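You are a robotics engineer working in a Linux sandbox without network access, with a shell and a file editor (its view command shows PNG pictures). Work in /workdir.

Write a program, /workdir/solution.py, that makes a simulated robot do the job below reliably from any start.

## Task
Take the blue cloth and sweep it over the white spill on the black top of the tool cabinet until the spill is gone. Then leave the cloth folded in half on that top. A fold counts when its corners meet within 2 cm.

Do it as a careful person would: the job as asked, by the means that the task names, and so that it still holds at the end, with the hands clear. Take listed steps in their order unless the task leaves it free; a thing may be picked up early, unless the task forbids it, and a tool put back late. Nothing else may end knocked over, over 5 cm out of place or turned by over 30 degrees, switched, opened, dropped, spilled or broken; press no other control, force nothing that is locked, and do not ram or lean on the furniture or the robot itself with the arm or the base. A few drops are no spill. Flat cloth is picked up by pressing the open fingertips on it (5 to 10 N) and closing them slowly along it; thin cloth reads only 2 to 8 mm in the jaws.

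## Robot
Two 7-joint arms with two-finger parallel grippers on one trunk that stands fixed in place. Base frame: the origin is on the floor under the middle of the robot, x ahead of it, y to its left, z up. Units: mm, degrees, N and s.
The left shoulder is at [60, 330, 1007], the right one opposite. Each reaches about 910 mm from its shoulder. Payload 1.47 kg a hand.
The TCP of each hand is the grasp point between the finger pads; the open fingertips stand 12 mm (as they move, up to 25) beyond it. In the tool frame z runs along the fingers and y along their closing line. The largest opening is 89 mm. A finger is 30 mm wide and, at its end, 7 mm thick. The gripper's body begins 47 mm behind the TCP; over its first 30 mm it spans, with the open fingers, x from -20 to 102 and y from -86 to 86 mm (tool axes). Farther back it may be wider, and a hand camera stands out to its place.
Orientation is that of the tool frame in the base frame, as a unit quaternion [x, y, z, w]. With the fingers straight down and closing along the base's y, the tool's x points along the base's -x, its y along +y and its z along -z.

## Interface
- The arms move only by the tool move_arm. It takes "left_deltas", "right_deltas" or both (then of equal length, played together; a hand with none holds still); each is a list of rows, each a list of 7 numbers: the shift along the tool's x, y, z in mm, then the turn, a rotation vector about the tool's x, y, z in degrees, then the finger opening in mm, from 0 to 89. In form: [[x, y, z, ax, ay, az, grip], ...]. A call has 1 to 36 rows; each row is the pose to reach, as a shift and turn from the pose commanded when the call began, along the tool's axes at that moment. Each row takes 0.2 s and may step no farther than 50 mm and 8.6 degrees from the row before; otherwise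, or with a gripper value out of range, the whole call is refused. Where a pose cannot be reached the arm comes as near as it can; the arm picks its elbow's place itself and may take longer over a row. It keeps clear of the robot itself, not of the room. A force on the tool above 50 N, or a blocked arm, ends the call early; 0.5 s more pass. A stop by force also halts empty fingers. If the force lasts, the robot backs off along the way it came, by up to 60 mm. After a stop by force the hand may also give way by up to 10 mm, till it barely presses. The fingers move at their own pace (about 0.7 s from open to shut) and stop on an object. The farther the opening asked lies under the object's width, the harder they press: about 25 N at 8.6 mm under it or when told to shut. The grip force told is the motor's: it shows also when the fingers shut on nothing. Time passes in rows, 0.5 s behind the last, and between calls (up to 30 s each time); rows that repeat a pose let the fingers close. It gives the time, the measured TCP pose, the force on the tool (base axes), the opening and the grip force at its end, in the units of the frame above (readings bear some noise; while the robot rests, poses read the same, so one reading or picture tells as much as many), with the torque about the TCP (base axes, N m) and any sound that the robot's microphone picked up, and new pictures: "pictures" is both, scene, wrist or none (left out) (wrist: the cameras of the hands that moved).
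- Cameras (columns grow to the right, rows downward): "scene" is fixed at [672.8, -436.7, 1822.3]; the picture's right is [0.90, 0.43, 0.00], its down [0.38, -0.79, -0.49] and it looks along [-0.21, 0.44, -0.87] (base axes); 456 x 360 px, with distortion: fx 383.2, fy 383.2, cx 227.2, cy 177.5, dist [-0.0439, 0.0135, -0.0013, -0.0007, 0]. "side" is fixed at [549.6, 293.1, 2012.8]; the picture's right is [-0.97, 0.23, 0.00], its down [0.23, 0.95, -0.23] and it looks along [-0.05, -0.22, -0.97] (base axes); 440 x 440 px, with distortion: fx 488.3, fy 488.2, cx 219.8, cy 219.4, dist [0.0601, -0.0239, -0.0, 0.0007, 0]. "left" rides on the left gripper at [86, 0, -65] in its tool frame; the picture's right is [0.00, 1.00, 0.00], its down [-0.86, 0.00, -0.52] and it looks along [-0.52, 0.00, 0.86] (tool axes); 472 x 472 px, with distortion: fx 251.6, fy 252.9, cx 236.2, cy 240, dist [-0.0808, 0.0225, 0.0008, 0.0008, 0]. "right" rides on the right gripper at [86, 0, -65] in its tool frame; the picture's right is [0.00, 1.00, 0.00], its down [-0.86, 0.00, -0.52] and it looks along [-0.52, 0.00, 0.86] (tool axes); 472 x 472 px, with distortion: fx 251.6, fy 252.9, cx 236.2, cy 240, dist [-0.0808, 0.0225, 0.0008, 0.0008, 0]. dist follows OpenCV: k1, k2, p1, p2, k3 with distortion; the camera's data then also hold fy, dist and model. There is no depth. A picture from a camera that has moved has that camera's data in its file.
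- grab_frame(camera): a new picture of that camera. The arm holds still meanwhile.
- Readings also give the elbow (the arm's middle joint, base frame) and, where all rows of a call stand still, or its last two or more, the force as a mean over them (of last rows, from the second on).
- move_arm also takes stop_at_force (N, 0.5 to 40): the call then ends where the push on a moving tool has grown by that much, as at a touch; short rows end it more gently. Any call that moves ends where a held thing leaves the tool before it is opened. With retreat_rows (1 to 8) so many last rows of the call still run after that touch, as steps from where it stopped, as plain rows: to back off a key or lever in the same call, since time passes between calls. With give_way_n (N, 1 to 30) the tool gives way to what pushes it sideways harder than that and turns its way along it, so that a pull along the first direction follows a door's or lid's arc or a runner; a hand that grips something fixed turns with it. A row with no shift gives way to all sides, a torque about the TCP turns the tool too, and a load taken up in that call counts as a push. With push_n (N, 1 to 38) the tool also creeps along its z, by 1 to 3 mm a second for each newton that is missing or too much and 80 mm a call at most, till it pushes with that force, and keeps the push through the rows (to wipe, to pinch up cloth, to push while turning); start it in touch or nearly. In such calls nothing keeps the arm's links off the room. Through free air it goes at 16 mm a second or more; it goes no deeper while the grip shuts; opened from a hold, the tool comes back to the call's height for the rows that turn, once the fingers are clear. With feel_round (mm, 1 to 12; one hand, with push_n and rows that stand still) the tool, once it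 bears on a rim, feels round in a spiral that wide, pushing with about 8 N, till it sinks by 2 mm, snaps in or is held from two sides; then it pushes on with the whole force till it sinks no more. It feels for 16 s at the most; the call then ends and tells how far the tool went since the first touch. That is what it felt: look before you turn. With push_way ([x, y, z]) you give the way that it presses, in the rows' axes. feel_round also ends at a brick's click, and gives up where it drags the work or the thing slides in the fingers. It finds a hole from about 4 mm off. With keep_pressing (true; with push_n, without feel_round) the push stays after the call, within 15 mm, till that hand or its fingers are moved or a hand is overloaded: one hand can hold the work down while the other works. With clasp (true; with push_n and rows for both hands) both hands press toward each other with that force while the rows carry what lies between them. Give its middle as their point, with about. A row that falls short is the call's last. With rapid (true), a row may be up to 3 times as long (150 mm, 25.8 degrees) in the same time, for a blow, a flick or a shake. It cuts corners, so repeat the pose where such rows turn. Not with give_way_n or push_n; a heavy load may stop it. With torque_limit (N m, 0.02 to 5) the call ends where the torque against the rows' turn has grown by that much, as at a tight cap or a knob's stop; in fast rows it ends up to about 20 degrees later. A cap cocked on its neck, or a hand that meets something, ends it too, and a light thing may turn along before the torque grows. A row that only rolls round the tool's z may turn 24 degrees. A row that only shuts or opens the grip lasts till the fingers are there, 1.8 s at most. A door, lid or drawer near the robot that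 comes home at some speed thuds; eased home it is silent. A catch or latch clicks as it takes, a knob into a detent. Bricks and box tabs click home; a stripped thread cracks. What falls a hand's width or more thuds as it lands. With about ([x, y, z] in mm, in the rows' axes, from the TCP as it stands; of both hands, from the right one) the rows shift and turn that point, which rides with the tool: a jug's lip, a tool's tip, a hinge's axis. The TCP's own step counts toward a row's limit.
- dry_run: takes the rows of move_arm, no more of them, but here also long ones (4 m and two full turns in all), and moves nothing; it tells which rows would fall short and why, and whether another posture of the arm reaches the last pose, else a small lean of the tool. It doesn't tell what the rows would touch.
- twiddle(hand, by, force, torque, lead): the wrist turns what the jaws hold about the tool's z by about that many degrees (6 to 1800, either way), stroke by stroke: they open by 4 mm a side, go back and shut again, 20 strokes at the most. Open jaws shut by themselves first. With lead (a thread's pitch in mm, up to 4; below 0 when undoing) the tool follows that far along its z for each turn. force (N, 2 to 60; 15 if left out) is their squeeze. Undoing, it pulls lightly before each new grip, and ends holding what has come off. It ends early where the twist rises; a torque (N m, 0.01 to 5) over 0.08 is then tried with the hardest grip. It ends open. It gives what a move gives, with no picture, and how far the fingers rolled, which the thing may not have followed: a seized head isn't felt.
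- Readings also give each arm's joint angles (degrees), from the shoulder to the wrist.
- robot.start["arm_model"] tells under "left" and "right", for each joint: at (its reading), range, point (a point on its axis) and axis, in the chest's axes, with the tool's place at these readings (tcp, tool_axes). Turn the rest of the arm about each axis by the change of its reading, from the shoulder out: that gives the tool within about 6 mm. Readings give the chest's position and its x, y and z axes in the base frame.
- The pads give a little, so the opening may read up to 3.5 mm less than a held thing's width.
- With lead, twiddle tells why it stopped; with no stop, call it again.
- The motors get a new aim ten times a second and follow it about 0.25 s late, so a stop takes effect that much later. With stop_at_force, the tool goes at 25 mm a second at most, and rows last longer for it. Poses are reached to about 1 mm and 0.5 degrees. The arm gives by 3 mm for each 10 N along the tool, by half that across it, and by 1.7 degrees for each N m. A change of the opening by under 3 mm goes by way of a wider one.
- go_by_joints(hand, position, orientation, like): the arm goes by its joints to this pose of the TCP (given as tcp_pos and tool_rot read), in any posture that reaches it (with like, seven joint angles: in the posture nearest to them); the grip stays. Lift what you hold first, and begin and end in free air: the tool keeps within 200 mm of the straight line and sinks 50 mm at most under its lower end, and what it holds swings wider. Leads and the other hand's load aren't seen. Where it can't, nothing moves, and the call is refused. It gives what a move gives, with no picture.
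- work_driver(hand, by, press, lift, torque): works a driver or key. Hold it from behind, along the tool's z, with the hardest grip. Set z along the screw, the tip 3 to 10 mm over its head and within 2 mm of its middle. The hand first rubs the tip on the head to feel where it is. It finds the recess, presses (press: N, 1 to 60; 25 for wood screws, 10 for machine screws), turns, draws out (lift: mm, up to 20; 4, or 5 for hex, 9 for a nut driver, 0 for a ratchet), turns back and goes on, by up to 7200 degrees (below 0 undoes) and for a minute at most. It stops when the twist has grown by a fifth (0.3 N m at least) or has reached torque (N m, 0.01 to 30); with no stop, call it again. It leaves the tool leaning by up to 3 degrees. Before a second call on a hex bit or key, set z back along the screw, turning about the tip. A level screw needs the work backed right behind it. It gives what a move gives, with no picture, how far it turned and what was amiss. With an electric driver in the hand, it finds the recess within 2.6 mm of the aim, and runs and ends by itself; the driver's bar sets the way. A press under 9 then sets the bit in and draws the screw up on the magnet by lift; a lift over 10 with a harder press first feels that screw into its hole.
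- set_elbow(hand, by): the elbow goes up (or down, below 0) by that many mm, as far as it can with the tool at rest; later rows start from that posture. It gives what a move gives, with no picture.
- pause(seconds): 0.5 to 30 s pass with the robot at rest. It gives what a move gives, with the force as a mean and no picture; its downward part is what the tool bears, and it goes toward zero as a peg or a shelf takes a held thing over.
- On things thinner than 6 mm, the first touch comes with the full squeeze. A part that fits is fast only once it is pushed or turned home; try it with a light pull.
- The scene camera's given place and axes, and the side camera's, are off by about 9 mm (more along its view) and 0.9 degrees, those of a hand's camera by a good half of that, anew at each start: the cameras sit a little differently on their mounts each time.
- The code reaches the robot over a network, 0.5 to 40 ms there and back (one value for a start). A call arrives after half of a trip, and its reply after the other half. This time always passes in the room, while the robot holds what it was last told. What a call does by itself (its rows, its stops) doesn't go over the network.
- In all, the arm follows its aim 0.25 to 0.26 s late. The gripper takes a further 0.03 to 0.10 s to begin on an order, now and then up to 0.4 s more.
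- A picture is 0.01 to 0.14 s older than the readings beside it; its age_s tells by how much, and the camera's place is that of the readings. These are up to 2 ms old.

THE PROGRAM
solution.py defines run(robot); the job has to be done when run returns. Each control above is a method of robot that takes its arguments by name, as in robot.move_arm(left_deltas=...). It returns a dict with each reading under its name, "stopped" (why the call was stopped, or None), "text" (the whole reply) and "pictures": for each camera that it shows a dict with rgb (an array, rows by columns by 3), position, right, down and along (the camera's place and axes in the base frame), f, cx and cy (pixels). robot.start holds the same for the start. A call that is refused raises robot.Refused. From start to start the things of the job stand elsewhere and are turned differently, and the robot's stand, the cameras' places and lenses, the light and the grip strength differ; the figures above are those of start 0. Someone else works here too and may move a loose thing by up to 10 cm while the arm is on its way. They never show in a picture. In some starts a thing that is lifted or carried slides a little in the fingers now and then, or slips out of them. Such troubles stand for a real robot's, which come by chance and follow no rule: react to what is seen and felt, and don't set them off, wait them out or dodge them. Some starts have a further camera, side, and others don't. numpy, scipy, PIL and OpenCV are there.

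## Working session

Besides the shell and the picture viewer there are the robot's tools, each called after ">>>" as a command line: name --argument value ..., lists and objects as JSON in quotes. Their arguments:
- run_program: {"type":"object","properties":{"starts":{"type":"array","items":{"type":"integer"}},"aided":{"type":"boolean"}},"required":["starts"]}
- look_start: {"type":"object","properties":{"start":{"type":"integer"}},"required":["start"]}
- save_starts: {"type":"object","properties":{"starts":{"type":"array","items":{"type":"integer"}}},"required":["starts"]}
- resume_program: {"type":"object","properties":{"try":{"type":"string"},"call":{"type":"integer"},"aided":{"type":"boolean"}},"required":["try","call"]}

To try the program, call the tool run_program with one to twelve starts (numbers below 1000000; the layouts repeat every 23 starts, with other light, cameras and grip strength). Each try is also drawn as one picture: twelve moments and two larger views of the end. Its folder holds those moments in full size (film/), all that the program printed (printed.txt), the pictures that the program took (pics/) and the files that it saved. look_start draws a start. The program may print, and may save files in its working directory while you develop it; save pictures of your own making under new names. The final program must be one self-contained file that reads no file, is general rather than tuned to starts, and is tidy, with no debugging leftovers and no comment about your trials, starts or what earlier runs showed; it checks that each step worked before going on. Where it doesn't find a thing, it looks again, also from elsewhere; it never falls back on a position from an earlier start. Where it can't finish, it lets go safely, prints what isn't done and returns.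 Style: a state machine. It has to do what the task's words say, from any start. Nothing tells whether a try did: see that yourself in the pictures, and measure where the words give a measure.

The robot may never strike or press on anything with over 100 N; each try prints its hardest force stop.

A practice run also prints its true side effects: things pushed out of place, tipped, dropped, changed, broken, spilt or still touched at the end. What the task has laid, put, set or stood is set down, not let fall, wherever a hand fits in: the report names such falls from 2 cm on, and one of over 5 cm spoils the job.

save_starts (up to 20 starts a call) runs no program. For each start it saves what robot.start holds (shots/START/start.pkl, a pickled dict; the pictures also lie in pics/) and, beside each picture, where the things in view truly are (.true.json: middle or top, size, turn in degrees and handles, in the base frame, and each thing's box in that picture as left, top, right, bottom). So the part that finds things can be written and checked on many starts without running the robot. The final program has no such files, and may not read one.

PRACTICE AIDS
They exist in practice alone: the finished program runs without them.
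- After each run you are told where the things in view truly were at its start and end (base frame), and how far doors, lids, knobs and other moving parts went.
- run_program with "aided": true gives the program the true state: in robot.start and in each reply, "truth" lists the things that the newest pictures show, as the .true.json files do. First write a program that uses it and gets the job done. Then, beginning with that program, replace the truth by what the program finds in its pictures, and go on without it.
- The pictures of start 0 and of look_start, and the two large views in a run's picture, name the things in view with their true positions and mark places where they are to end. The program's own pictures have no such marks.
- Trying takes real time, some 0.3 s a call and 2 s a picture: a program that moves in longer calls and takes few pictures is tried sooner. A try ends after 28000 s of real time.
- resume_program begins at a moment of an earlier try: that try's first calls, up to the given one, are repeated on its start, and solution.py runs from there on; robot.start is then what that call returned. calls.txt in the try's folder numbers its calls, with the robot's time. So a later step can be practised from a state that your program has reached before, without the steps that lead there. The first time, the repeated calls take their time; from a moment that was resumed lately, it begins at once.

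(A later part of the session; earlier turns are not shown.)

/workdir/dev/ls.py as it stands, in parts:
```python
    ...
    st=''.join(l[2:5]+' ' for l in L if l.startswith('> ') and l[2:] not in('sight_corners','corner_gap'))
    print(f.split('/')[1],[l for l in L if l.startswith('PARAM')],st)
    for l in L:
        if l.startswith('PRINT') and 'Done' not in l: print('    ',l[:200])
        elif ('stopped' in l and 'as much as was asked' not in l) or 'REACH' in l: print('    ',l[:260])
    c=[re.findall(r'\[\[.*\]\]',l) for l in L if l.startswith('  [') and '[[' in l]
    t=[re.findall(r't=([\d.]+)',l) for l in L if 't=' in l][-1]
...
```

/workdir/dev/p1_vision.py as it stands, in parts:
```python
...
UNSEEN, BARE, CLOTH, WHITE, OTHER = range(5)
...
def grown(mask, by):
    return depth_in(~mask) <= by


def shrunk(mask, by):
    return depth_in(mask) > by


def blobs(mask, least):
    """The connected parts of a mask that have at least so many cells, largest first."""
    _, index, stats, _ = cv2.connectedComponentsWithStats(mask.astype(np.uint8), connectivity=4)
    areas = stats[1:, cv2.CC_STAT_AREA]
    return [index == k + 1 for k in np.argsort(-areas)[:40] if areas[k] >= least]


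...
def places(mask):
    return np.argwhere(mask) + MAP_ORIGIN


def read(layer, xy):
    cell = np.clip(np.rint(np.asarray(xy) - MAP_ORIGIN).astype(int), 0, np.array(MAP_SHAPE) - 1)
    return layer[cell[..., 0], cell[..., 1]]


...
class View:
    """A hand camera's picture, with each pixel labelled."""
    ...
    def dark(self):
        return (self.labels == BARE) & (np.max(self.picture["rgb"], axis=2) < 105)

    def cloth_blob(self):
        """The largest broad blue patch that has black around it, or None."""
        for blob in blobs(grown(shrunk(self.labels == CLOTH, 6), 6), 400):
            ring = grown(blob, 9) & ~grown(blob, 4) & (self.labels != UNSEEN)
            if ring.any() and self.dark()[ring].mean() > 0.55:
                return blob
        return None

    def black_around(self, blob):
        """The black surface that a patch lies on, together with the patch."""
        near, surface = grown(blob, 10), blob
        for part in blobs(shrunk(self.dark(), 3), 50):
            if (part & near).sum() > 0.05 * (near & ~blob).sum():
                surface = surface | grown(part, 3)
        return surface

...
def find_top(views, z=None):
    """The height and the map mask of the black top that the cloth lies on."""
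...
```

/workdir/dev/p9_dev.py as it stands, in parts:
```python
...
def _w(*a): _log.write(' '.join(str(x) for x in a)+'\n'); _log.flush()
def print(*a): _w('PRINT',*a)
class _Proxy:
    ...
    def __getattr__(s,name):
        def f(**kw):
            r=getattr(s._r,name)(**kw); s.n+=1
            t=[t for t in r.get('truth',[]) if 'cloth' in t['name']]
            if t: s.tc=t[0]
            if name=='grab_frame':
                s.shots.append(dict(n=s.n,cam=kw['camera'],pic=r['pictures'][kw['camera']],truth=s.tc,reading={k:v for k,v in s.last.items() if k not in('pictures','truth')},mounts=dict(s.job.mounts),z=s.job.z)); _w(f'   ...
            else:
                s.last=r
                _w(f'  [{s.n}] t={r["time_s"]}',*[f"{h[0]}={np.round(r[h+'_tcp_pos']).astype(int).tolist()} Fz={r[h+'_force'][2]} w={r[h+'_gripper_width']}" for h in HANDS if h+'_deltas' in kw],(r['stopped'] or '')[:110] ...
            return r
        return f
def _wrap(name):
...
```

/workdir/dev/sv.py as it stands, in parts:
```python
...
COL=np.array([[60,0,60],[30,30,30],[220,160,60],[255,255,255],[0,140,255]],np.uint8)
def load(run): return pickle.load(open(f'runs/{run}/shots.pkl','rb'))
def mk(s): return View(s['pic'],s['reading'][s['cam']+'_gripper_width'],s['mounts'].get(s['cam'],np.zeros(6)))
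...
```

>>> run_program --starts '[14,15,16,18,19,20]' --aided true

```text
start 14: the program ran to its end; ended at 105 s after 68 calls; force stops 0; side effects: none; picture: runs/012_start14/film.png
truly, at the start (base frame, mm): blue wiping cloth middle [592.0, -67.0, 963.0], its own corners [[487.0, 42.0, 963.0], [482.0, -166.0, 963.0], [691.0, -172.0, 963.0], [696.0, 35.0, 964.0]], 100% lying open; tool cabinet top top [650.0, 120.0, 960.0], turned -90.0 degrees; red ink pad middle [534.0, 350.0, 967.0], turned -90.0 degrees; top tool cabinet drawer middle [551.0, 120.0, 872.0], slid to 0.0 (shut 0.0, open 375.0); ink pad lid middle [607.0, 350.0, 974.0], turned to 170.0 degrees (shut 0.0, open 170.0); spray bottle trigger middle [757.0, -66.0, 1185.0], turned to -0.0 degrees (shut 0.0, open 20.0); spray bottle middle [770.0, -100.0, 1095.0], turned -70.0 degrees
truly, at the end (base frame, mm): blue wiping cloth middle [618.0, -16.0, 966.0], its own corners [[664.0, 90.0, 974.0], [671.0, -115.0, 974.0], [669.0, -116.0, 963.0], [664.0, 91.0, 964.0]], 51% lying open; tool cabinet top top [650.0, 120.0, 960.0], turned -90.0 degrees; spray bottle trigger middle [757.0, -66.0, 1185.0], turned to -0.0 degrees (shut 0.0, open 20.0); red ink pad middle [534.0, 350.0, 967.0], turned -90.0 degrees; ink pad lid middle [607.0, 350.0, 974.0], turned to 170.0 degrees (shut 0.0, open 170.0); spray bottle middle [770.0, -100.0, 1095.0], turned -70.0 degrees
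truly, parts that move: top tool cabinet drawer slides from 0 (shut) to 375 (open) mm: 0 at the start, 0 to 0 on the way, 0 at the end; ink pad lid turns from 0 (shut) to 170 (open) degrees: 170 at the start, 170 to 170 on the way, 170 at the end; spray bottle trigger turns from 0 (shut) to 20 (open) degrees: -0 at the start, -0 to -0 on the way, -0 at the end; second tool cabinet drawer slides from 0 (shut) to 375 (open) mm: 0 at the start, 0 to 0 on the way, 0 at the end; third tool cabinet drawer slides from 0 (shut) to 375 (open) mm: 0 at the start, 0 to 0 on the way, 0 at the end

start 15: the program ran to its end; ended at 173 s after 103 calls; force stops 0; side effects: none; picture: runs/012_start15/film.png
truly, at the start (base frame, mm): blue wiping cloth middle [542.0, -67.0, 963.0], its own corners [[437.0, 42.0, 963.0], [432.0, -165.0, 963.0], [641.0, -172.0, 963.0], [646.0, 35.0, 964.0]], 100% lying open; tool cabinet top top [600.0, 120.0, 960.0], turned -90.0 degrees; red ink pad middle [484.0, 350.0, 967.0], turned -90.0 degrees; top tool cabinet drawer middle [501.0, 120.0, 872.0], slid to 0.0 (shut 0.0, open 375.0); ink pad lid middle [557.0, 350.0, 974.0], turned to 170.0 degrees (shut 0.0, open 170.0); felt cleaning block middle [680.0, 196.0, 986.0], turned -90.0 degrees; spray bottle trigger middle [707.0, -66.0, 1185.0], turned to -0.0 degrees (shut 0.0, open 20.0); spray bottle middle [720.0, -100.0, 1095.0], turned -70.0 degrees; second tool cabinet drawer middle [501.0, 120.0, 779.0], slid to 0.0 (shut 0.0, open 375.0)
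truly, at the end (base frame, mm): blue wiping cloth middle [549.0, -53.0, 966.0], its own corners [[600.0, 50.0, 975.0], [598.0, -154.0, 973.0], [594.0, -156.0, 963.0], [602.0, 51.0, 964.0]], 52% lying open; tool cabinet top top [600.0, 120.0, 960.0], turned -90.0 degrees; spray bottle trigger middle [707.0, -66.0, 1185.0], turned to -0.0 degrees (shut 0.0, open 20.0); red ink pad middle [484.0, 350.0, 967.0], turned -90.0 degrees; spray bottle middle [720.0, -100.0, 1095.0], turned -70.0 degrees; ink pad lid middle [557.0, 350.0, 974.0], turned to 170.0 degrees (shut 0.0, open 170.0); felt cleaning block middle [680.0, 196.0, 986.0], turned -90.0 degrees
truly, parts that move: top tool cabinet drawer slides from 0 (shut) to 375 (open) mm: 0 at the start, 0 to 0 on the way, 0 at the end; ink pad lid turns from 0 (shut) to 170 (open) degrees: 170 at the start, 170 to 170 on the way, 170 at the end; spray bottle trigger turns from 0 (shut) to 20 (open) degrees: -0 at the start, -0 to -0 on the way, -0 at the end; second tool cabinet drawer slides from 0 (shut) to 375 (open) mm: 0 at the start, 0 to 0 on the way, 0 at the end; third tool cabinet drawer slides from 0 (shut) to 375 (open) mm: 0 at the start, 0 to 0 on the way, 0 at the end; fourth tool cabinet drawer slides from 0 (shut) to 375 (open) mm: 0 at the start, 0 to 0 on the way, 0 at the end

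start 16: the program ran to its end; ended at 204 s after 127 calls; force stops 0; side effects: none; picture: runs/012_start16/film.png
truly, at the start (base frame, mm): blue wiping cloth middle [592.0, -67.0, 963.0], its own corners [[487.0, 42.0, 963.0], [482.0, -166.0, 963.0], [691.0, -172.0, 963.0], [696.0, 35.0, 964.0]], 100% lying open; tool cabinet top top [650.0, 120.0, 960.0], turned -90.0 degrees; top tool cabinet drawer middle [551.0, 120.0, 872.0], slid to 0.0 (shut 0.0, open 375.0); red ink pad middle [534.0, 350.0, 967.0], turned -90.0 degrees; ink pad lid middle [607.0, 350.0, 974.0], turned to 170.0 degrees (shut 0.0, open 170.0); spray bottle trigger middle [757.0, -66.0, 1185.0], turned to -0.0 degrees (shut 0.0, open 20.0); second tool cabinet drawer middle [551.0, 120.0, 779.0], slid to 0.0 (shut 0.0, open 375.0); felt cleaning block middle [730.0, 250.0, 986.0], turned -90.0 degrees; spray bottle middle [770.0, -100.0, 1095.0], turned -70.0 degrees
truly, at the end (base frame, mm): blue wiping cloth middle [574.0, -11.0, 966.0], its own corners [[453.0, 80.0, 979.0], [626.0, -18.0, 971.0], [662.0, -120.0, 963.0], [655.0, 88.0, 964.0]], 74% lying open; tool cabinet top top [650.0, 120.0, 960.0], turned -90.0 degrees; spray bottle trigger middle [757.0, -66.0, 1185.0], turned to -0.0 degrees (shut 0.0, open 20.0); spray bottle middle [770.0, -100.0, 1095.0], turned -70.0 degrees; red ink pad middle [534.0, 350.0, 967.0], turned -90.0 degrees; top tool cabinet drawer middle [551.0, 120.0, 872.0], slid to 0.0 (shut 0.0, open 375.0); ink pad lid middle [607.0, 350.0, 974.0], turned to 170.0 degrees (shut 0.0, open 170.0)
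truly, parts that move: top tool cabinet drawer slides from 0 (shut) to 375 (open) mm: 0 at the start, 0 to 0 on the way, 0 at the end; ink pad lid turns from 0 (shut) to 170 (open) degrees: 170 at the start, 170 to 170 on the way, 170 at the end; spray bottle trigger turns from 0 (shut) to 20 (open) degrees: -0 at the start, -0 to -0 on the way, -0 at the end; second tool cabinet drawer slides from 0 (shut) to 375 (open) mm: 0 at the start, 0 to 0 on the way, 0 at the end; third tool cabinet drawer slides from 0 (shut) to 375 (open) mm: 0 at the start, 0 to 0 on the way, 0 at the end; fourth tool cabinet drawer slides from 0 (shut) to 375 (open) mm: 0 at the start, 0 to 0 on the way, 0 at the end

start 18: the program ran to its end; ended at 168 s after 104 calls; force stops 0; side effects: none; picture: runs/012_start18/film.png
truly, at the start (base frame, mm): blue wiping cloth middle [542.0, -67.0, 963.0], its own corners [[437.0, 42.0, 963.0], [432.0, -165.0, 963.0], [641.0, -172.0, 963.0], [646.0, 35.0, 964.0]], 100% lying open; tool cabinet top top [600.0, 120.0, 960.0], turned -90.0 degrees; red ink pad middle [484.0, 350.0, 967.0], turned -90.0 degrees; top tool cabinet drawer middle [501.0, 120.0, 872.0], slid to 0.0 (shut 0.0, open 375.0); ink pad lid middle [557.0, 350.0, 974.0], turned to 170.0 degrees (shut 0.0, open 170.0); spray bottle trigger middle [707.0, -66.0, 1185.0], turned to -0.0 degrees (shut 0.0, open 20.0); felt cleaning block middle [680.0, 199.0, 986.0], turned -90.0 degrees; spray bottle middle [720.0, -100.0, 1095.0], turned -70.0 degrees; second tool cabinet drawer middle [501.0, 120.0, 779.0], slid to 0.0 (shut 0.0, open 375.0)
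truly, at the end (base frame, mm): blue wiping cloth middle [557.0, -46.0, 966.0], its own corners [[603.0, 58.0, 974.0], [610.0, -146.0, 973.0], [608.0, -146.0, 963.0], [605.0, 61.0, 964.0]], 53% lying open; tool cabinet top top [600.0, 120.0, 960.0], turned -90.0 degrees; spray bottle trigger middle [707.0, -66.0, 1185.0], turned to -0.0 degrees (shut 0.0, open 20.0); red ink pad middle [484.0, 350.0, 967.0], turned -90.0 degrees; spray bottle middle [720.0, -100.0, 1095.0], turned -70.0 degrees; ink pad lid middle [557.0, 350.0, 974.0], turned to 170.0 degrees (shut 0.0, open 170.0); felt cleaning block middle [680.0, 199.0, 986.0], turned -90.0 degrees
truly, parts that move: top tool cabinet drawer slides from 0 (shut) to 375 (open) mm: 0 at the start, 0 to 0 on the way, 0 at the end; ink pad lid turns from 0 (shut) to 170 (open) degrees: 170 at the start, 170 to 170 on the way, 170 at the end; spray bottle trigger turns from 0 (shut) to 20 (open) degrees: -0 at the start, -0 to -0 on the way, -0 at the end; second tool cabinet drawer slides from 0 (shut) to 375 (open) mm: 0 at the start, 0 to 0 on the way, 0 at the end

start 19: the program ran to its end; ended at 171 s after 141 calls; force stops 0; side effects: none; picture: runs/012_start19/film.png
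truly, at the start (base frame, mm): blue wiping cloth middle [592.0, -67.0, 963.0], its own corners [[487.0, 42.0, 963.0], [482.0, -166.0, 963.0], [691.0, -172.0, 963.0], [696.0, 35.0, 964.0]], 100% lying open; tool cabinet top top [650.0, 120.0, 960.0], turned -90.0 degrees; red ink pad middle [534.0, 350.0, 967.0], turned -90.0 degrees; top tool cabinet drawer middle [551.0, 120.0, 872.0], slid to 0.0 (shut 0.0, open 375.0); ink pad lid middle [607.0, 350.0, 974.0], turned to 170.0 degrees (shut 0.0, open 170.0); spray bottle trigger middle [757.0, -66.0, 1185.0], turned to -0.0 degrees (shut 0.0, open 20.0); spray bottle middle [770.0, -100.0, 1095.0], turned -70.0 degrees; second tool cabinet drawer middle [551.0, 120.0, 779.0], slid to 0.0 (shut 0.0, open 375.0)
truly, at the end (base frame, mm): blue wiping cloth middle [592.0, -68.0, 963.0], its own corners [[487.0, 41.0, 963.0], [482.0, -166.0, 963.0], [691.0, -172.0, 963.0], [696.0, 35.0, 964.0]], 100% lying open; tool cabinet top top [650.0, 120.0, 960.0], turned -90.0 degrees; spray bottle trigger middle [757.0, -66.0, 1185.0], turned to -0.0 degrees (shut 0.0, open 20.0); red ink pad middle [534.0, 350.0, 967.0], turned -90.0 degrees; ink pad lid middle [607.0, 350.0, 974.0], turned to 170.0 degrees (shut 0.0, open 170.0); spray bottle middle [770.0, -100.0, 1095.0], turned -70.0 degrees
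truly, parts that move: top tool cabinet drawer slides from 0 (shut) to 375 (open) mm: 0 at the start, 0 to 0 on the way, 0 at the end; ink pad lid turns from 0 (shut) to 170 (open) degrees: 170 at the start, 170 to 170 on the way, 170 at the end; spray bottle trigger turns from 0 (shut) to 20 (open) degrees: -0 at the start, -0 to -0 on the way, -0 at the end; second tool cabinet drawer slides from 0 (shut) to 375 (open) mm: 0 at the start, 0 to 0 on the way, 0 at the end; third tool cabinet drawer slides from 0 (shut) to 375 (open) mm: 0 at the start, 0 to 0 on the way, 0 at the end

start 20: the program ran to its end; ended at 122 s after 81 calls; force stops 0; side effects: none; picture: runs/012_start20/film.png
truly, at the start (base frame, mm): blue wiping cloth middle [542.0, -67.0, 963.0], its own corners [[437.0, 42.0, 963.0], [432.0, -165.0, 963.0], [641.0, -172.0, 963.0], [646.0, 35.0, 964.0]], 100% lying open; tool cabinet top top [600.0, 120.0, 960.0], turned -90.0 degrees; red ink pad middle [484.0, 350.0, 967.0], turned -90.0 degrees; ink pad lid middle [557.0, 350.0, 974.0], turned to 170.0 degrees (shut 0.0, open 170.0); spray bottle trigger middle [707.0, -66.0, 1185.0], turned to -0.0 degrees (shut 0.0, open 20.0); top tool cabinet drawer middle [501.0, 120.0, 872.0], slid to 0.0 (shut 0.0, open 375.0); spray bottle middle [720.0, -100.0, 1095.0], turned -70.0 degrees; felt cleaning block middle [723.0, 140.0, 986.0], turned -90.0 degrees; second tool cabinet drawer middle [501.0, 120.0, 779.0], slid to 0.0 (shut 0.0, open 375.0)
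truly, at the end (base frame, mm): blue wiping cloth middle [562.0, -20.0, 966.0], its own corners [[616.0, 83.0, 977.0], [609.0, -123.0, 974.0], [606.0, -124.0, 963.0], [616.0, 83.0, 964.0]], 53% lying open; tool cabinet top top [600.0, 120.0, 960.0], turned -90.0 degrees; spray bottle trigger middle [707.0, -66.0, 1185.0], turned to -0.0 degrees (shut 0.0, open 20.0); red ink pad middle [484.0, 350.0, 967.0], turned -90.0 degrees; spray bottle middle [720.0, -100.0, 1095.0], turned -70.0 degrees; ink pad lid middle [557.0, 350.0, 974.0], turned to 170.0 degrees (shut 0.0, open 170.0)
truly, parts that move: ink pad lid turns from 0 (shut) to 170 (open) degrees: 170 at the start, 170 to 170 on the way, 170 at the end; spray bottle trigger turns from 0 (shut) to 20 (open) degrees: -0 at the start, -0 to -0 on the way, -0 at the end; top tool cabinet drawer slides from 0 (shut) to 375 (open) mm: 0 at the start, 0 to 0 on the way, 0 at the end; second tool cabinet drawer slides from 0 (shut) to 375 (open) mm: 0 at the start, 0 to 0 on the way, 0 at the end
```

```bash
cd /workdir; python3 dev/ls.py 012
```

```text
012_start14 ['PARAM []'] fin gau sur tak wip sur ins fol ins sur let 
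    gaps [[0, -1, 10], [2, 1, 11]] [10.0, 11.2] ['104.9'] sides [211. 108. 204. 105.] area 22810 ang 2.4 [104, 103, 110, 115] spill est ['6.78'] PRINT Done: 
012_start15 ["PARAM [(2, 0.45, 'l')]"] fin gau sur tak wip sur ins fol let sur ins let sur ins fol ins sur let 
     PRINT FOLD: injected slip
       [69] t=130.3 l=[374, 161, 1226] Fz=0.3 w=0.0 r=[384, -186, 1221] Fz=0.5 w=0.0  REACH [[404, 55, 964], [401, -149, 963], [609, -151, 963], [612, 55, 964]] 969.0 1.0
     PRINT INSPECT: the left hand did not get to its place
    gaps [[-2, -1, 11], [4, 2, 10]] [11.2, 11.0] ['172.7'] sides [210. 108. 193. 106.] area 22173 ang -0.5 [93, 111, 114, 121] spill est ['5.70'] PRINT Done: 
012_start16 ["PARAM [(2, 0.9, 'r')]"] fin gau sur tak wip sur ins fol let sur tur spr let sur tur spr let sur tur spr let sur tur spr let sur let sur let sur let sur let sur let sur let sur let sur let sur let sur let sur let sur let sur let sur let sur let sur let sur let sur let sur let sur let sur let sur let sur let sur let sur let sur let sur let sur let sur let sur let sur let sur let sur let sur let let 
     PRINT FOLD: injected slip
       [69] t=122.4 l=[605, 64, 1134] Fz=0.0 w=31.1 r=[620, -92, 1127] Fz=-0.3 w=30.9  REACH [[453, 80, 979], [626, -18, 971], [662, -120, 963], [655, 88, 964]] 989.0 0.74
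     PRINT SPREAD: the left hand did not get to its place
       [77] t=140.9 l=[606, 64, 1131] Fz=0.2 w=30.3 r=[622, -90, 1125] Fz=-0.1 w=31.2  REACH [[453, 80, 979], [626, -18, 971], [662, -120, 963], [655, 88, 964]] 989.0 0.74
     PRINT SPREAD: the left hand did not get to its place
       [85] t=159.0 l=[604, 65, 1135] Fz=-0.2 w=30.6 r=[622, -95, 1129] Fz=-0.5 w=30.9  REACH [[453, 80, 979], [626, -18, 971], [662, -120, 963], [655, 88, 964]] 989.0 0.74
     PRINT SPREAD: the left hand did not get to its place
       [93] t=175.9 l=[607, 68, 1132] Fz=0.8 w=30.5 r=[621, -88, 1127] Fz=-0.3 w=30.6  REACH [[453, 80, 979], [626, -18, 971], [662, -120, 963], [655, 88, 964]] 989.0 0.74
     PRINT SPREAD: the left hand did not get to its place
       [94] t=177.2 l=[548, 98, 1158] Fz=0.0 w=34.0 r=[591, -103, 1143] Fz=0.5 w=34.2  REACH [[453, 80, 979], [626, -18, 971], [662, -120, 963], [655, 88, 964]] 989.0 0.74
     PRINT SURVEY: the left hand did not get to its place
       [95] t=178.1 l=[520, 112, 1171] Fz=-0.1 w=34.0 r=[588, -104, 1146] Fz=-0.6 w=34.2  REACH [[453, 80, 979], [626, -18, 971], [662, -120, 963], [655, 88, 964]] 989.0 0.74
     PRINT SURVEY: the left hand did not get to its place
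       [96] t=178.9 l=[497, 124, 1180] Fz=0.3 w=34.0 r=[585, -105, 1148] Fz=-0.2 w=34.2  REACH [[453, 80, 979], [626, -18, 971], [662, -120, 963], [655, 88, 964]] 989.0 0.74
     PRINT SURVEY: the left hand did not get to its place
       [97] t=180.4 l=[475, 137, 1191] Fz=0.7 w=34.0 r=[582, -106, 1151] Fz=-0.6 w=34.2  REACH [[453, 80, 979], [626, -18, 971], [662, -120, 963], [655, 88, 964]] 989.0 0.74
     PRINT SURVEY: the left hand did not get to its place
       [98] t=181.3 l=[454, 147, 1199] Fz=-0.3 w=34.0 r=[580, -108, 1153] Fz=-0.8 w=34.2  REACH [[453, 80, 979], [626, -18, 971], [662, -120, 963], [655, 88, 964]] 989.0 0.74
     PRINT SURVEY: the left hand did not get to its place
       [99] t=182.2 l=[437, 156, 1208] Fz=0.6 w=34.0 r=[578, -108, 1155] Fz=-0.3 w=34.2  REACH [[453, 80, 979], [626, -18, 971], [662, -120, 963], [655, 88, 964]] 989.0 0.74
     PRINT SURVEY: the left hand did not get to its place
       [100] t=183.7 l=[420, 164, 1214] Fz=0.9 w=34.0 r=[576, -109, 1157] Fz=-0.5 w=34.2  REACH [[453, 80, 979], [626, -18, 971], [662, -120, 963], [655, 88, 964]] 989.0 0.74
     PRINT SURVEY: the left hand did not get to its place
       [101] t=184.4 l=[406, 171, 1220] Fz=0.4 w=34.0 r=[574, -110, 1159] Fz=0.4 w=34.2  REACH [[453, 80, 979], [626, -18, 971], [662, -120, 963], [655, 88, 964]] 989.0 0.74
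     PRINT SURVEY: the left hand did not get to its place
       [102] t=185.2 l=[394, 177, 1226] Fz=0.8 w=34.0 r=[571, -111, 1161] Fz=0.3 w=34.2  REACH [[453, 80, 979], [626, -18, 971], [662, -120, 963], [655, 88, 964]] 989.0 0.74
     PRINT SURVEY: the left hand did not get to its place
       [103] t=185.9 l=[383, 182, 1230] Fz=0.1 w=34.0 r=[568, -112, 1163] Fz=0.8 w=34.2  REACH [[453, 80, 979], [626, -18, 971], [662, -120, 963], [655, 88, 964]] 989.0 0.74
     PRINT SURVEY: the left hand did not get to its place
       [104] t=186.9 l=[375, 187, 1235] Fz=-0.3 w=34.0 r=[567, -113, 1164] Fz=-0.5 w=34.2  REACH [[453, 80, 979], [626, -18, 971], [662, -120, 963], [655, 88, 964]] 989.0 0.74
     PRINT SURVEY: the left hand did not get to its place
       [105] t=187.6 l=[368, 191, 1238] Fz=-0.5 w=34.0 r=[564, -114, 1167] Fz=-0.1 w=34.2  REACH [[453, 80, 979], [626, -18, 971], [662, -120, 963], [655, 88, 964]] 989.0 0.74
     PRINT SURVEY: the left hand did not get to its place
       [106] t=188.3 l=[359, 194, 1241] Fz=-0.7 w=34.0 r=[562, -115, 1169] Fz=-0.2 w=34.2  REACH [[453, 80, 979], [626, -18, 971], [662, -120, 963], [655, 88, 964]] 989.0 0.74
     PRINT SURVEY: the left hand did not get to its place
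       [107] t=189.1 l=[353, 198, 1243] Fz=0.2 w=34.0 r=[560, -116, 1170] Fz=0.8 w=34.2  REACH [[453, 80, 979], [626, -18, 971], [662, -120, 963], [655, 88, 964]] 989.0 0.74
     PRINT SURVEY: the left hand did not get to its place
       [108] t=189.8 l=[348, 201, 1247] Fz=0.3 w=34.0 r=[558, -116, 1172] Fz=0.6 w=34.2  REACH [[453, 80, 979], [626, -18, 971], [662, -120, 963], [655, 88, 964]] 989.0 0.74
     PRINT SURVEY: the left hand did not get to its place
       [109] t=190.6 l=[343, 203, 1248] Fz=-0.3 w=34.0 r=[555, -117, 1174] Fz=0.8 w=34.2  REACH [[453, 80, 979], [626, -18, 971], [662, -120, 963], [655, 88, 964]] 989.0 0.74
     PRINT SURVEY: the left hand did not get to its place
       [110] t=191.3 l=[339, 206, 1250] Fz=0.1 w=34.0 r=[553, -119, 1176] Fz=0.3 w=34.2  REACH [[453, 80, 979], [626, -18, 971], [662, -120, 963], [655, 88, 964]] 989.0 0.74
     PRINT SURVEY: the left hand did not get to its place
       [111] t=192.1 l=[334, 207, 1252] Fz=0.5 w=34.0 r=[551, -120, 1179] Fz=0.1 w=34.2  REACH [[453, 80, 979], [626, -18, 971], [662, -120, 963], [655, 88, 964]] 989.0 0.74
     PRINT SURVEY: the left hand did not get to its place
       [112] t=192.8 l=[331, 210, 1253] Fz=-0.2 w=34.0 r=[548, -120, 1181] Fz=0.4 w=34.2  REACH [[453, 80, 979], [626, -18, 971], [662, -120, 963], [655, 88, 964]] 989.0 0.74
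     PRINT SURVEY: the left hand did not get to its place
       [113] t=193.6 l=[329, 211, 1255] Fz=-0.4 w=34.0 r=[546, -122, 1182] Fz=1.0 w=34.2  REACH [[453, 80, 979], [626, -18, 971], [662, -120, 963], [655, 88, 964]] 989.0 0.74
     PRINT SURVEY: the left hand did not get to its place
       [114] t=194.3 l=[325, 212, 1256] Fz=0.9 w=34.0 r=[544, -123, 1184] Fz=0.8 w=34.2  REACH [[453, 80, 979], [626, -18, 971], [662, -120, 963], [655, 88, 964]] 989.0 0.74
     PRINT SURVEY: the left hand did not get to its place
       [115] t=195.0 l=[324, 214, 1256] Fz=0.7 w=34.0 r=[541, -124, 1186] Fz=0.0 w=34.2  REACH [[453, 80, 979], [626, -18, 971], [662, -120, 963], [655, 88, 964]] 989.0 0.74
     PRINT SURVEY: the left hand did not get to its place
       [116] t=195.8 l=[321, 215, 1257] Fz=0.3 w=34.0 r=[539, -124, 1188] Fz=-0.7 w=34.2  REACH [[453, 80, 979], [626, -18, 971], [662, -120, 963], [655, 88, 964]] 989.0 0.74
     PRINT SURVEY: the right hand did not get to its place
       [117] t=196.5 l=[320, 216, 1258] Fz=-0.6 w=34.0 r=[537, -125, 1190] Fz=-0.2 w=34.2  REACH [[453, 80, 979], [626, -18, 971], [662, -120, 963], [655, 88, 964]] 989.0 0.74
     PRINT SURVEY: the right hand did not get to its place
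       [118] t=197.3 l=[318, 216, 1259] Fz=-0.3 w=34.0 r=[535, -126, 1190] Fz=-0.4 w=34.2  REACH [[453, 80, 979], [626, -18, 971], [662, -120, 963], [655, 88, 964]] 989.0 0.74
     PRINT SURVEY: the right hand did not get to its place
       [119] t=198.0 l=[317, 216, 1259] Fz=0.8 w=34.0 r=[533, -127, 1192] Fz=1.3 w=34.2  REACH [[453, 80, 979], [626, -18, 971], [662, -120, 963], [655, 88, 964]] 989.0 0.74
     PRINT SURVEY: the right hand did not get to its place
       [120] t=198.7 l=[316, 216, 1259] Fz=-0.9 w=34.0 r=[532, -128, 1194] Fz=-0.3 w=34.2  REACH [[453, 80, 979], [626, -18, 971], [662, -120, 963], [655, 88, 964]] 989.0 0.74
     PRINT SURVEY: the right hand did not get to its place
       [121] t=199.5 l=[315, 217, 1260] Fz=-0.2 w=34.0 r=[529, -129, 1196] Fz=-0.1 w=34.2  REACH [[453, 80, 979], [626, -18, 971], [662, -120, 963], [655, 88, 964]] 989.0 0.74
     PRINT SURVEY: the right hand did not get to its place
       [122] t=200.2 l=[314, 217, 1260] Fz=-0.1 w=34.0 r=[527, -129, 1197] Fz=0.2 w=34.2  REACH [[453, 80, 979], [626, -18, 971], [662, -120, 963], [655, 88, 964]] 989.0 0.74
     PRINT SURVEY: the right hand did not get to its place
       [123] t=201.0 l=[314, 218, 1260] Fz=-0.6 w=34.0 r=[525, -130, 1199] Fz=-0.3 w=34.2  REACH [[453, 80, 979], [626, -18, 971], [662, -120, 963], [655, 88, 964]] 989.0 0.74
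     PRINT SURVEY: the right hand did not get to its place
       [124] t=201.7 l=[314, 218, 1261] Fz=-0.2 w=34.0 r=[524, -130, 1200] Fz=0.5 w=34.2  REACH [[453, 80, 979], [626, -18, 971], [662, -120, 963], [655, 88, 964]] 989.0 0.74
     PRINT SURVEY: the right hand did not get to its place
       [125] t=202.4 l=[313, 218, 1261] Fz=0.0 w=34.0 r=[521, -132, 1202] Fz=0.3 w=34.2  REACH [[453, 80, 979], [626, -18, 971], [662, -120, 963], [655, 88, 964]] 989.0 0.74
     PRINT SURVEY: the right hand did not get to its place
       [126] t=203.2 l=[313, 218, 1261] Fz=-0.1 w=34.0 r=[519, -132, 1204] Fz=0.2 w=34.2  REACH [[453, 80, 979], [626, -18, 971], [662, -120, 963], [655, 88, 964]] 989.0 0.74
     PRINT SURVEY: the right hand did not get to its place
       [127] t=203.9 l=[312, 219, 1261] Fz=-0.5 w=34.0 r=[516, -134, 1206] Fz=-0.5 w=34.2  REACH [[453, 80, 979], [626, -18, 971], [662, -120, 963], [655, 88, 964]] 989.0 0.74
     PRINT SURVEY: the right hand did not get to its place
     PRINT Not done: the cloth is not seen to lie folded in half.
    gaps [[-202, -8, 15], [-36, 102, 8]] [202.7, 108.5] ['203.9'] sides [209. 208. 209. 199.] area 43858 ang 3.7 [102, 102, 101, 102] spill est ['177.'] PRINT Not do
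012_start18 ["PARAM [(2, 0.6, 'lr')]"] fin gau sur tak wip sur ins fol let sur pla sur ins fol ins sur let 
     PRINT FOLD: injected slip
    gaps [[-2, -3, 10], [2, 0, 10]] [10.6, 10.2] ['168.0'] sides [211. 109. 198. 107.] area 22610 ang 1.8 [94, 105, 115, 114] spill est ['3.60'] PRINT Done: 
012_start19 ["PARAM [(2, 1, 'lr')]"] fin gau let sur tak let sur tak let sur tak let sur tak let sur tak let sur tak let sur tak let sur tak let sur pla let sur pla let sur pla let sur pla let sur pla let sur pla let sur pla let sur pla let sur pla let sur pla let sur pla let sur pla let sur pla let sur pla let sur let 
     PRINT GAUGE: the cloth no longer lies where it was seen
     PRINT TAKE: the cloth no longer lies where it was seen
     PRINT TAKE: the cloth no longer lies where it was seen
     PRINT TAKE: the cloth no longer lies where it was seen
     PRINT TAKE: the cloth no longer lies where it was seen
     PRINT TAKE: the cloth no longer lies where it was seen
     PRINT TAKE: the cloth no longer lies where it was seen
     PRINT TAKE: the cloth no longer lies where it was seen
     PRINT TAKE: the cloth no longer lies where it was seen
     PRINT PLACE: no hand has room to slide the cloth
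     PRINT PLACE: no hand has room to slide the cloth
     PRINT PLACE: no hand has room to slide the cloth
     PRINT PLACE: the cloth no longer lies where it was seen
     PRINT PLACE: no hand has room to slide the cloth
     PRINT PLACE: no hand has room to slide the cloth
     PRINT PLACE: no hand has room to slide the cloth
     PRINT PLACE: no hand has room to slide the cloth
     PRINT PLACE: no hand has room to slide the cloth
     PRINT PLACE: no hand has room to slide the cloth
     PRINT PLACE: no hand has room to slide the cloth
     PRINT PLACE: no hand has room to slide the cloth
     PRINT PLACE: no hand has room to slide the cloth
     PRINT PLACE: no hand has room to slide the cloth
     PRINT Not done: the spill is not seen to be gone.
     PRINT Not done: the cloth is not seen to lie folded in half.
    gaps [[5, 207, 0], [-5, -207, -1]] [207.1, 207.1] ['171.3']  est [] PRINT Not do
012_start20 ["PARAM [(1, 0.3, 'l')]"] fin gau sur tak wip let sur pla sur ins fol ins sur let 
     PRINT WIPE: injected slip
       [48] t=73.6 l=[522, -22, 994] Fz=-0.1 w=75.2 stopped in row 2 (left hand): the held thing left the tool; the commanded pose is now the measured one  [[418, 91, 963], [411, -116, 963], [620, -121, 963], [621, 87, 964]] 966.0 1.0
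    gaps [[0, 0, 13], [3, 1, 11]] [13.0, 11.4] ['122.0'] sides [209. 109. 201. 109.] area 22801 ang -2.2 [96, 120, 107, 105] spill est ['0.90'] PRINT Done: 
```

```bash
cd /workdir; python3 - <<'E'
p='/workdir/dev/ls.py'; s=open(p).read()
s=s.replace("""    for l in L:
        if l.startswith('PRINT') and 'Done' not in l: print('    ',l[:200])
        elif ('stopped' in l and 'as much as was asked' not in l) or 'REACH' in l: print('    ',l[:260])
""","""    o=[l[:170] for l in L if (l.startswith('PRINT') and 'Done' not in l) or ('stopped' in l and 'as much as was asked' not in l) or 'REACH' in l]
    for l in o[:5]: print('    ',l)
    if len(o)>5: print('     ...',len(o),o[-1])
""").replace("PARAM')],st)","PARAM')],st[:200])")
open(p,'w').write(s)
p='/workdir/dev/p9_dev.py'; s=open(p).read()
s=s.replace("""            return r
        return f""","""                if 'out of reach' in r['text']: _w('   TEXT',[x for x in r['text'].split('\\n') if 'reach' in x or 'joint' in x or 'elbow' in x])
            return r
        return f""")
open(p,'w').write(s)
E
head -34 runs/012_start19/log.txt | cut -c1-200 | grep -v 't='; sed -n '/\[6[4-9]\]/p' runs/012_start15/log.txt | cut -c1-110; sed -n '/\[6[4-9]\]/p' runs/012_start16/log.txt | cut -c1-110;  python3 dev/sv.py 012_start19 /tmp/b.png 4 0.8 L 6 14 19 20
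```

```text
PARAM [(2, 1, 'lr')]
> find
  [2] pic left
  [3] pic right
  z 974.0 top [ 343. -501.] [888. 474.] corners [[482, 47], [473, -154], [676, -163], [686, 38]] sides [201. 203. 201. 204.] area 42621 ang -2.6 [99, 96, 118, 104] spill 4069 room None size None
> gauge
  [6] pic right
  [10] pic right
  [15] pic left
PRINT GAUGE: the cloth no longer lies where it was seen
> let_go
  -> None
> survey
  [20] pic left
  [21] pic right
  z 960.0 top [ 353. -505.] [901. 473.] corners [[486, 41], [482, -165], [690, -170], [695, 35]] sides [206. 208. 205. 209.] area 44991 ang -1.4 [95, 103, 128, 110] spill 4551 room -62 size 207.0
> take
  [24] pic left
  [64] t=122.2 l=[417, 190, 1321] Fz=-0.5 w=0.0 r=[421, -110, 1320] Fz=0.1 w=0.0   [[404, 55, 964], [401, -149
  [65] pic left
  [66] pic right
  [67] t=124.9 l=[312, 220, 1262] Fz=0.3 w=0.0 r=[310, -220, 1261] Fz=0.7 w=0.0   [[404, 55, 964], [401, -149,
  [68] t=128.5 l=[312, 220, 1260] Fz=-0.1 w=0.0 r=[310, -221, 1262] Fz=0.6 w=0.0   [[404, 55, 964], [401, -149
  [69] t=130.3 l=[374, 161, 1226] Fz=0.3 w=0.0 r=[384, -186, 1221] Fz=0.5 w=0.0  REACH [[404, 55, 964], [401, 
  [64] t=113.4 l=[423, 192, 1320] Fz=-0.4 w=0.3 r=[420, -111, 1321] Fz=-1.0 w=0.0   [[453, 80, 979], [626, -18
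  [65] pic left
  [66] pic right
  [67] t=115.7 l=[309, 217, 1261] Fz=0.8 w=0.3 r=[310, -220, 1262] Fz=-0.1 w=0.0   [[453, 80, 979], [626, -18,
  [68] t=118.8 l=[308, 219, 1262] Fz=-0.1 w=0.3 r=[311, -219, 1262] Fz=0.7 w=0.0   [[453, 80, 979], [626, -18,
  [69] t=122.4 l=[605, 64, 1134] Fz=0.0 w=31.1 r=[620, -92, 1127] Fz=-0.3 w=30.9  REACH [[453, 80, 979], [626,
```

View /tmp/b.png

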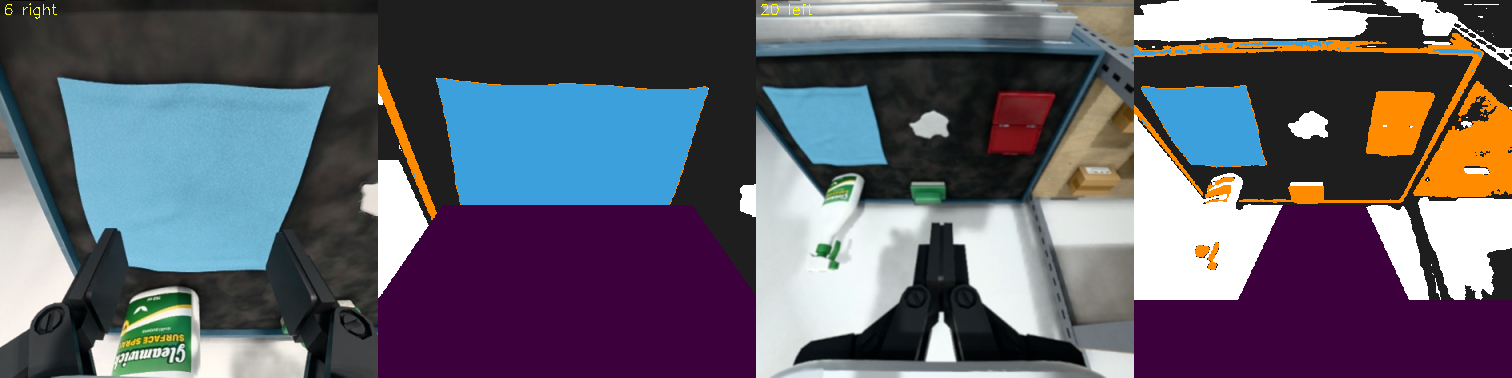

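```bash
cd /workdir; cat > dev/t6.py <<'E'
import sys; sys.path.insert(0,'dev')
from sv import *
d=load('012_start19'); ims=[]
for s in d['shots']:
    if s['n'] in (20,21):
        v=mk(s); im=np.asarray(s['pic']['rgb'],np.uint8)[:,:,::-1]; m=v.black_around(v.cloth_blob()); L=COL[v.labels]; L[m]=(0,120,0)
        ims.append(np.hstack([np.clip(im*1.8,0,255).astype(np.uint8),L])[:280])
cv2.imwrite('/tmp/b.png',cv2.resize(np.vstack(ims),None,fx=1.7,fy=1.7))
E
python3 dev/t6.py; sed -n '/^69 /,/^70 /p' runs/012_start16/calls.txt; cat runs/012_start16/printed.txt | head
```

```text
69 122.4 s move_arm
70 125.8 s move_arm
```

View /tmp/b.png

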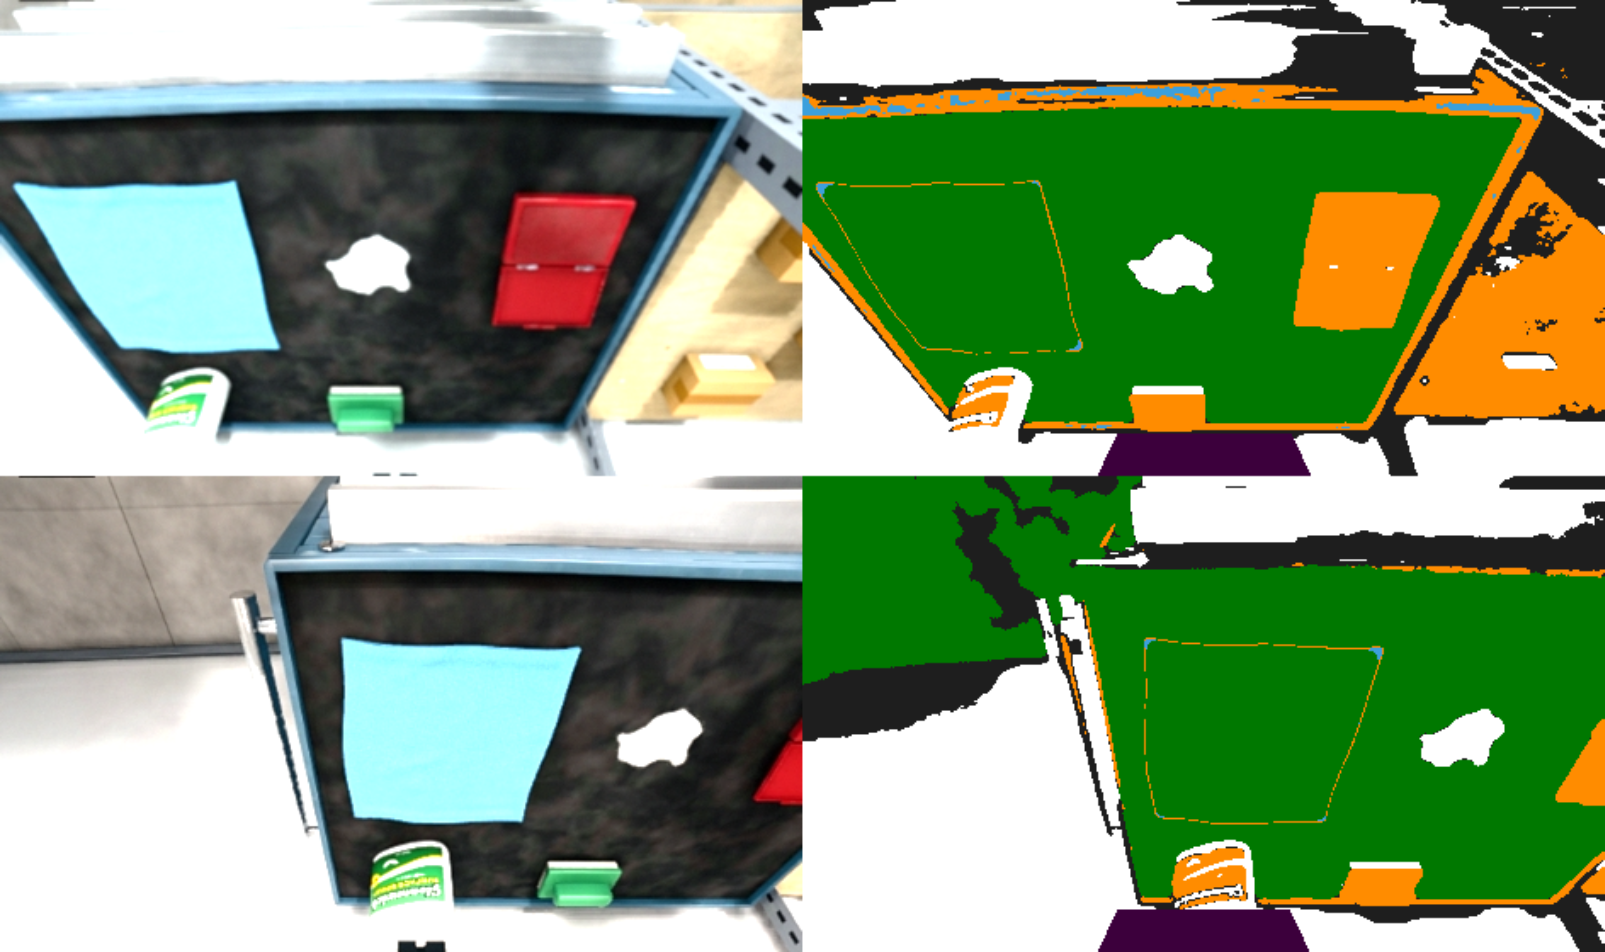

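```bash
cd /workdir; cat > dev/t7.py <<'E'
import sys,glob,re,json; sys.path.insert(0,'dev')
from sv import *
import sv
cases=[]
for f in sorted(glob.glob('runs/01[0-9]_*/shots.pkl')+glob.glob('runs/008_*/shots.pkl')):
    run=f.split('/')[1]; d=load(run); S=[s for s in d['shots'] if s['reading']['left_tcp_pos'][2]>1290 and s['mounts']][:2]
    if run.startswith('010') and run[-6:] not in('start4','start9'): continue
    c=np.array(S[0]['truth']['centre'][:2])+(58,187); cases.append((run,[mk(s) for s in S],c))
def mkfn(bl,k,c0,sh):
    def black_around(self, blob):
        rgb = cv2.GaussianBlur(np.asarray(self.picture["rgb"], np.float32), (0, 0), 1.0)
        near = grown(blob, 10) & ~blob
        black = np.median(rgb[near & self.dark()], axis=0)
        level = rgb.sum(axis=2) / black.sum()
        tint = np.ptp(rgb - level[..., None] * black, axis=2)
        alike = (tint < bl) & (level < k + c0 / black.mean()) & (self.labels != UNSEEN)
        surface = blob
        for part in blobs(shrunk(alike, sh), 50):
            if (part & near).sum() > 0.05 * near.sum():
                surface = surface | grown(part, sh)
        return surface
    return black_around
for par in [(8,2,10,3),(10,2,10,3),(12,2,10,3),(14,2,10,3),(17,2,10,3),(20,2,10,3),(12,1.6,10,3),(12,2.6,10,3)]:
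    View.black_around=mkfn(*par); E=[]
    for run,vs,c in cases:
        P=places(find_top(vs,960.)[1]); E.append(np.r_[P.min(0)-c+(218,328),P.max(0)-c-(218,328)])
    E=np.array(E); print(par,len(E),E.min(0),E.max(0))
E
time python3 dev/t7.py
```

```text
(8, 2, 10, 3) 18 [-11.  -7. -18.  -5.] [2. 3. 0. 2.]
(10, 2, 10, 3) 18 [ -8.  -7. -19.  -5.] [1. 2. 0. 0.]
(12, 2, 10, 3) 18 [ -8.  -8. -19.  -5.] [1. 2. 1. 2.]
(14, 2, 10, 3) 18 [-10.  -8. -15.  -3.] [0. 1. 3. 3.]
(17, 2, 10, 3) 18 [-12.  -9. -12.  -4.] [0. 1. 5. 2.]
(20, 2, 10, 3) 18 [-13.  -9. -14.  -3.] [-2.  0.  6.  4.]
(12, 1.6, 10, 3) 18 [ -8.  -8. -19.  -5.] [-1.  2.  1.  3.]
(12, 2.6, 10, 3) 18 [ -8.  -7. -19.  -5.] [-1.  2.  1.  2.]
real	0m32.253s
user	0m32.168s
sys	0m0.494s
```

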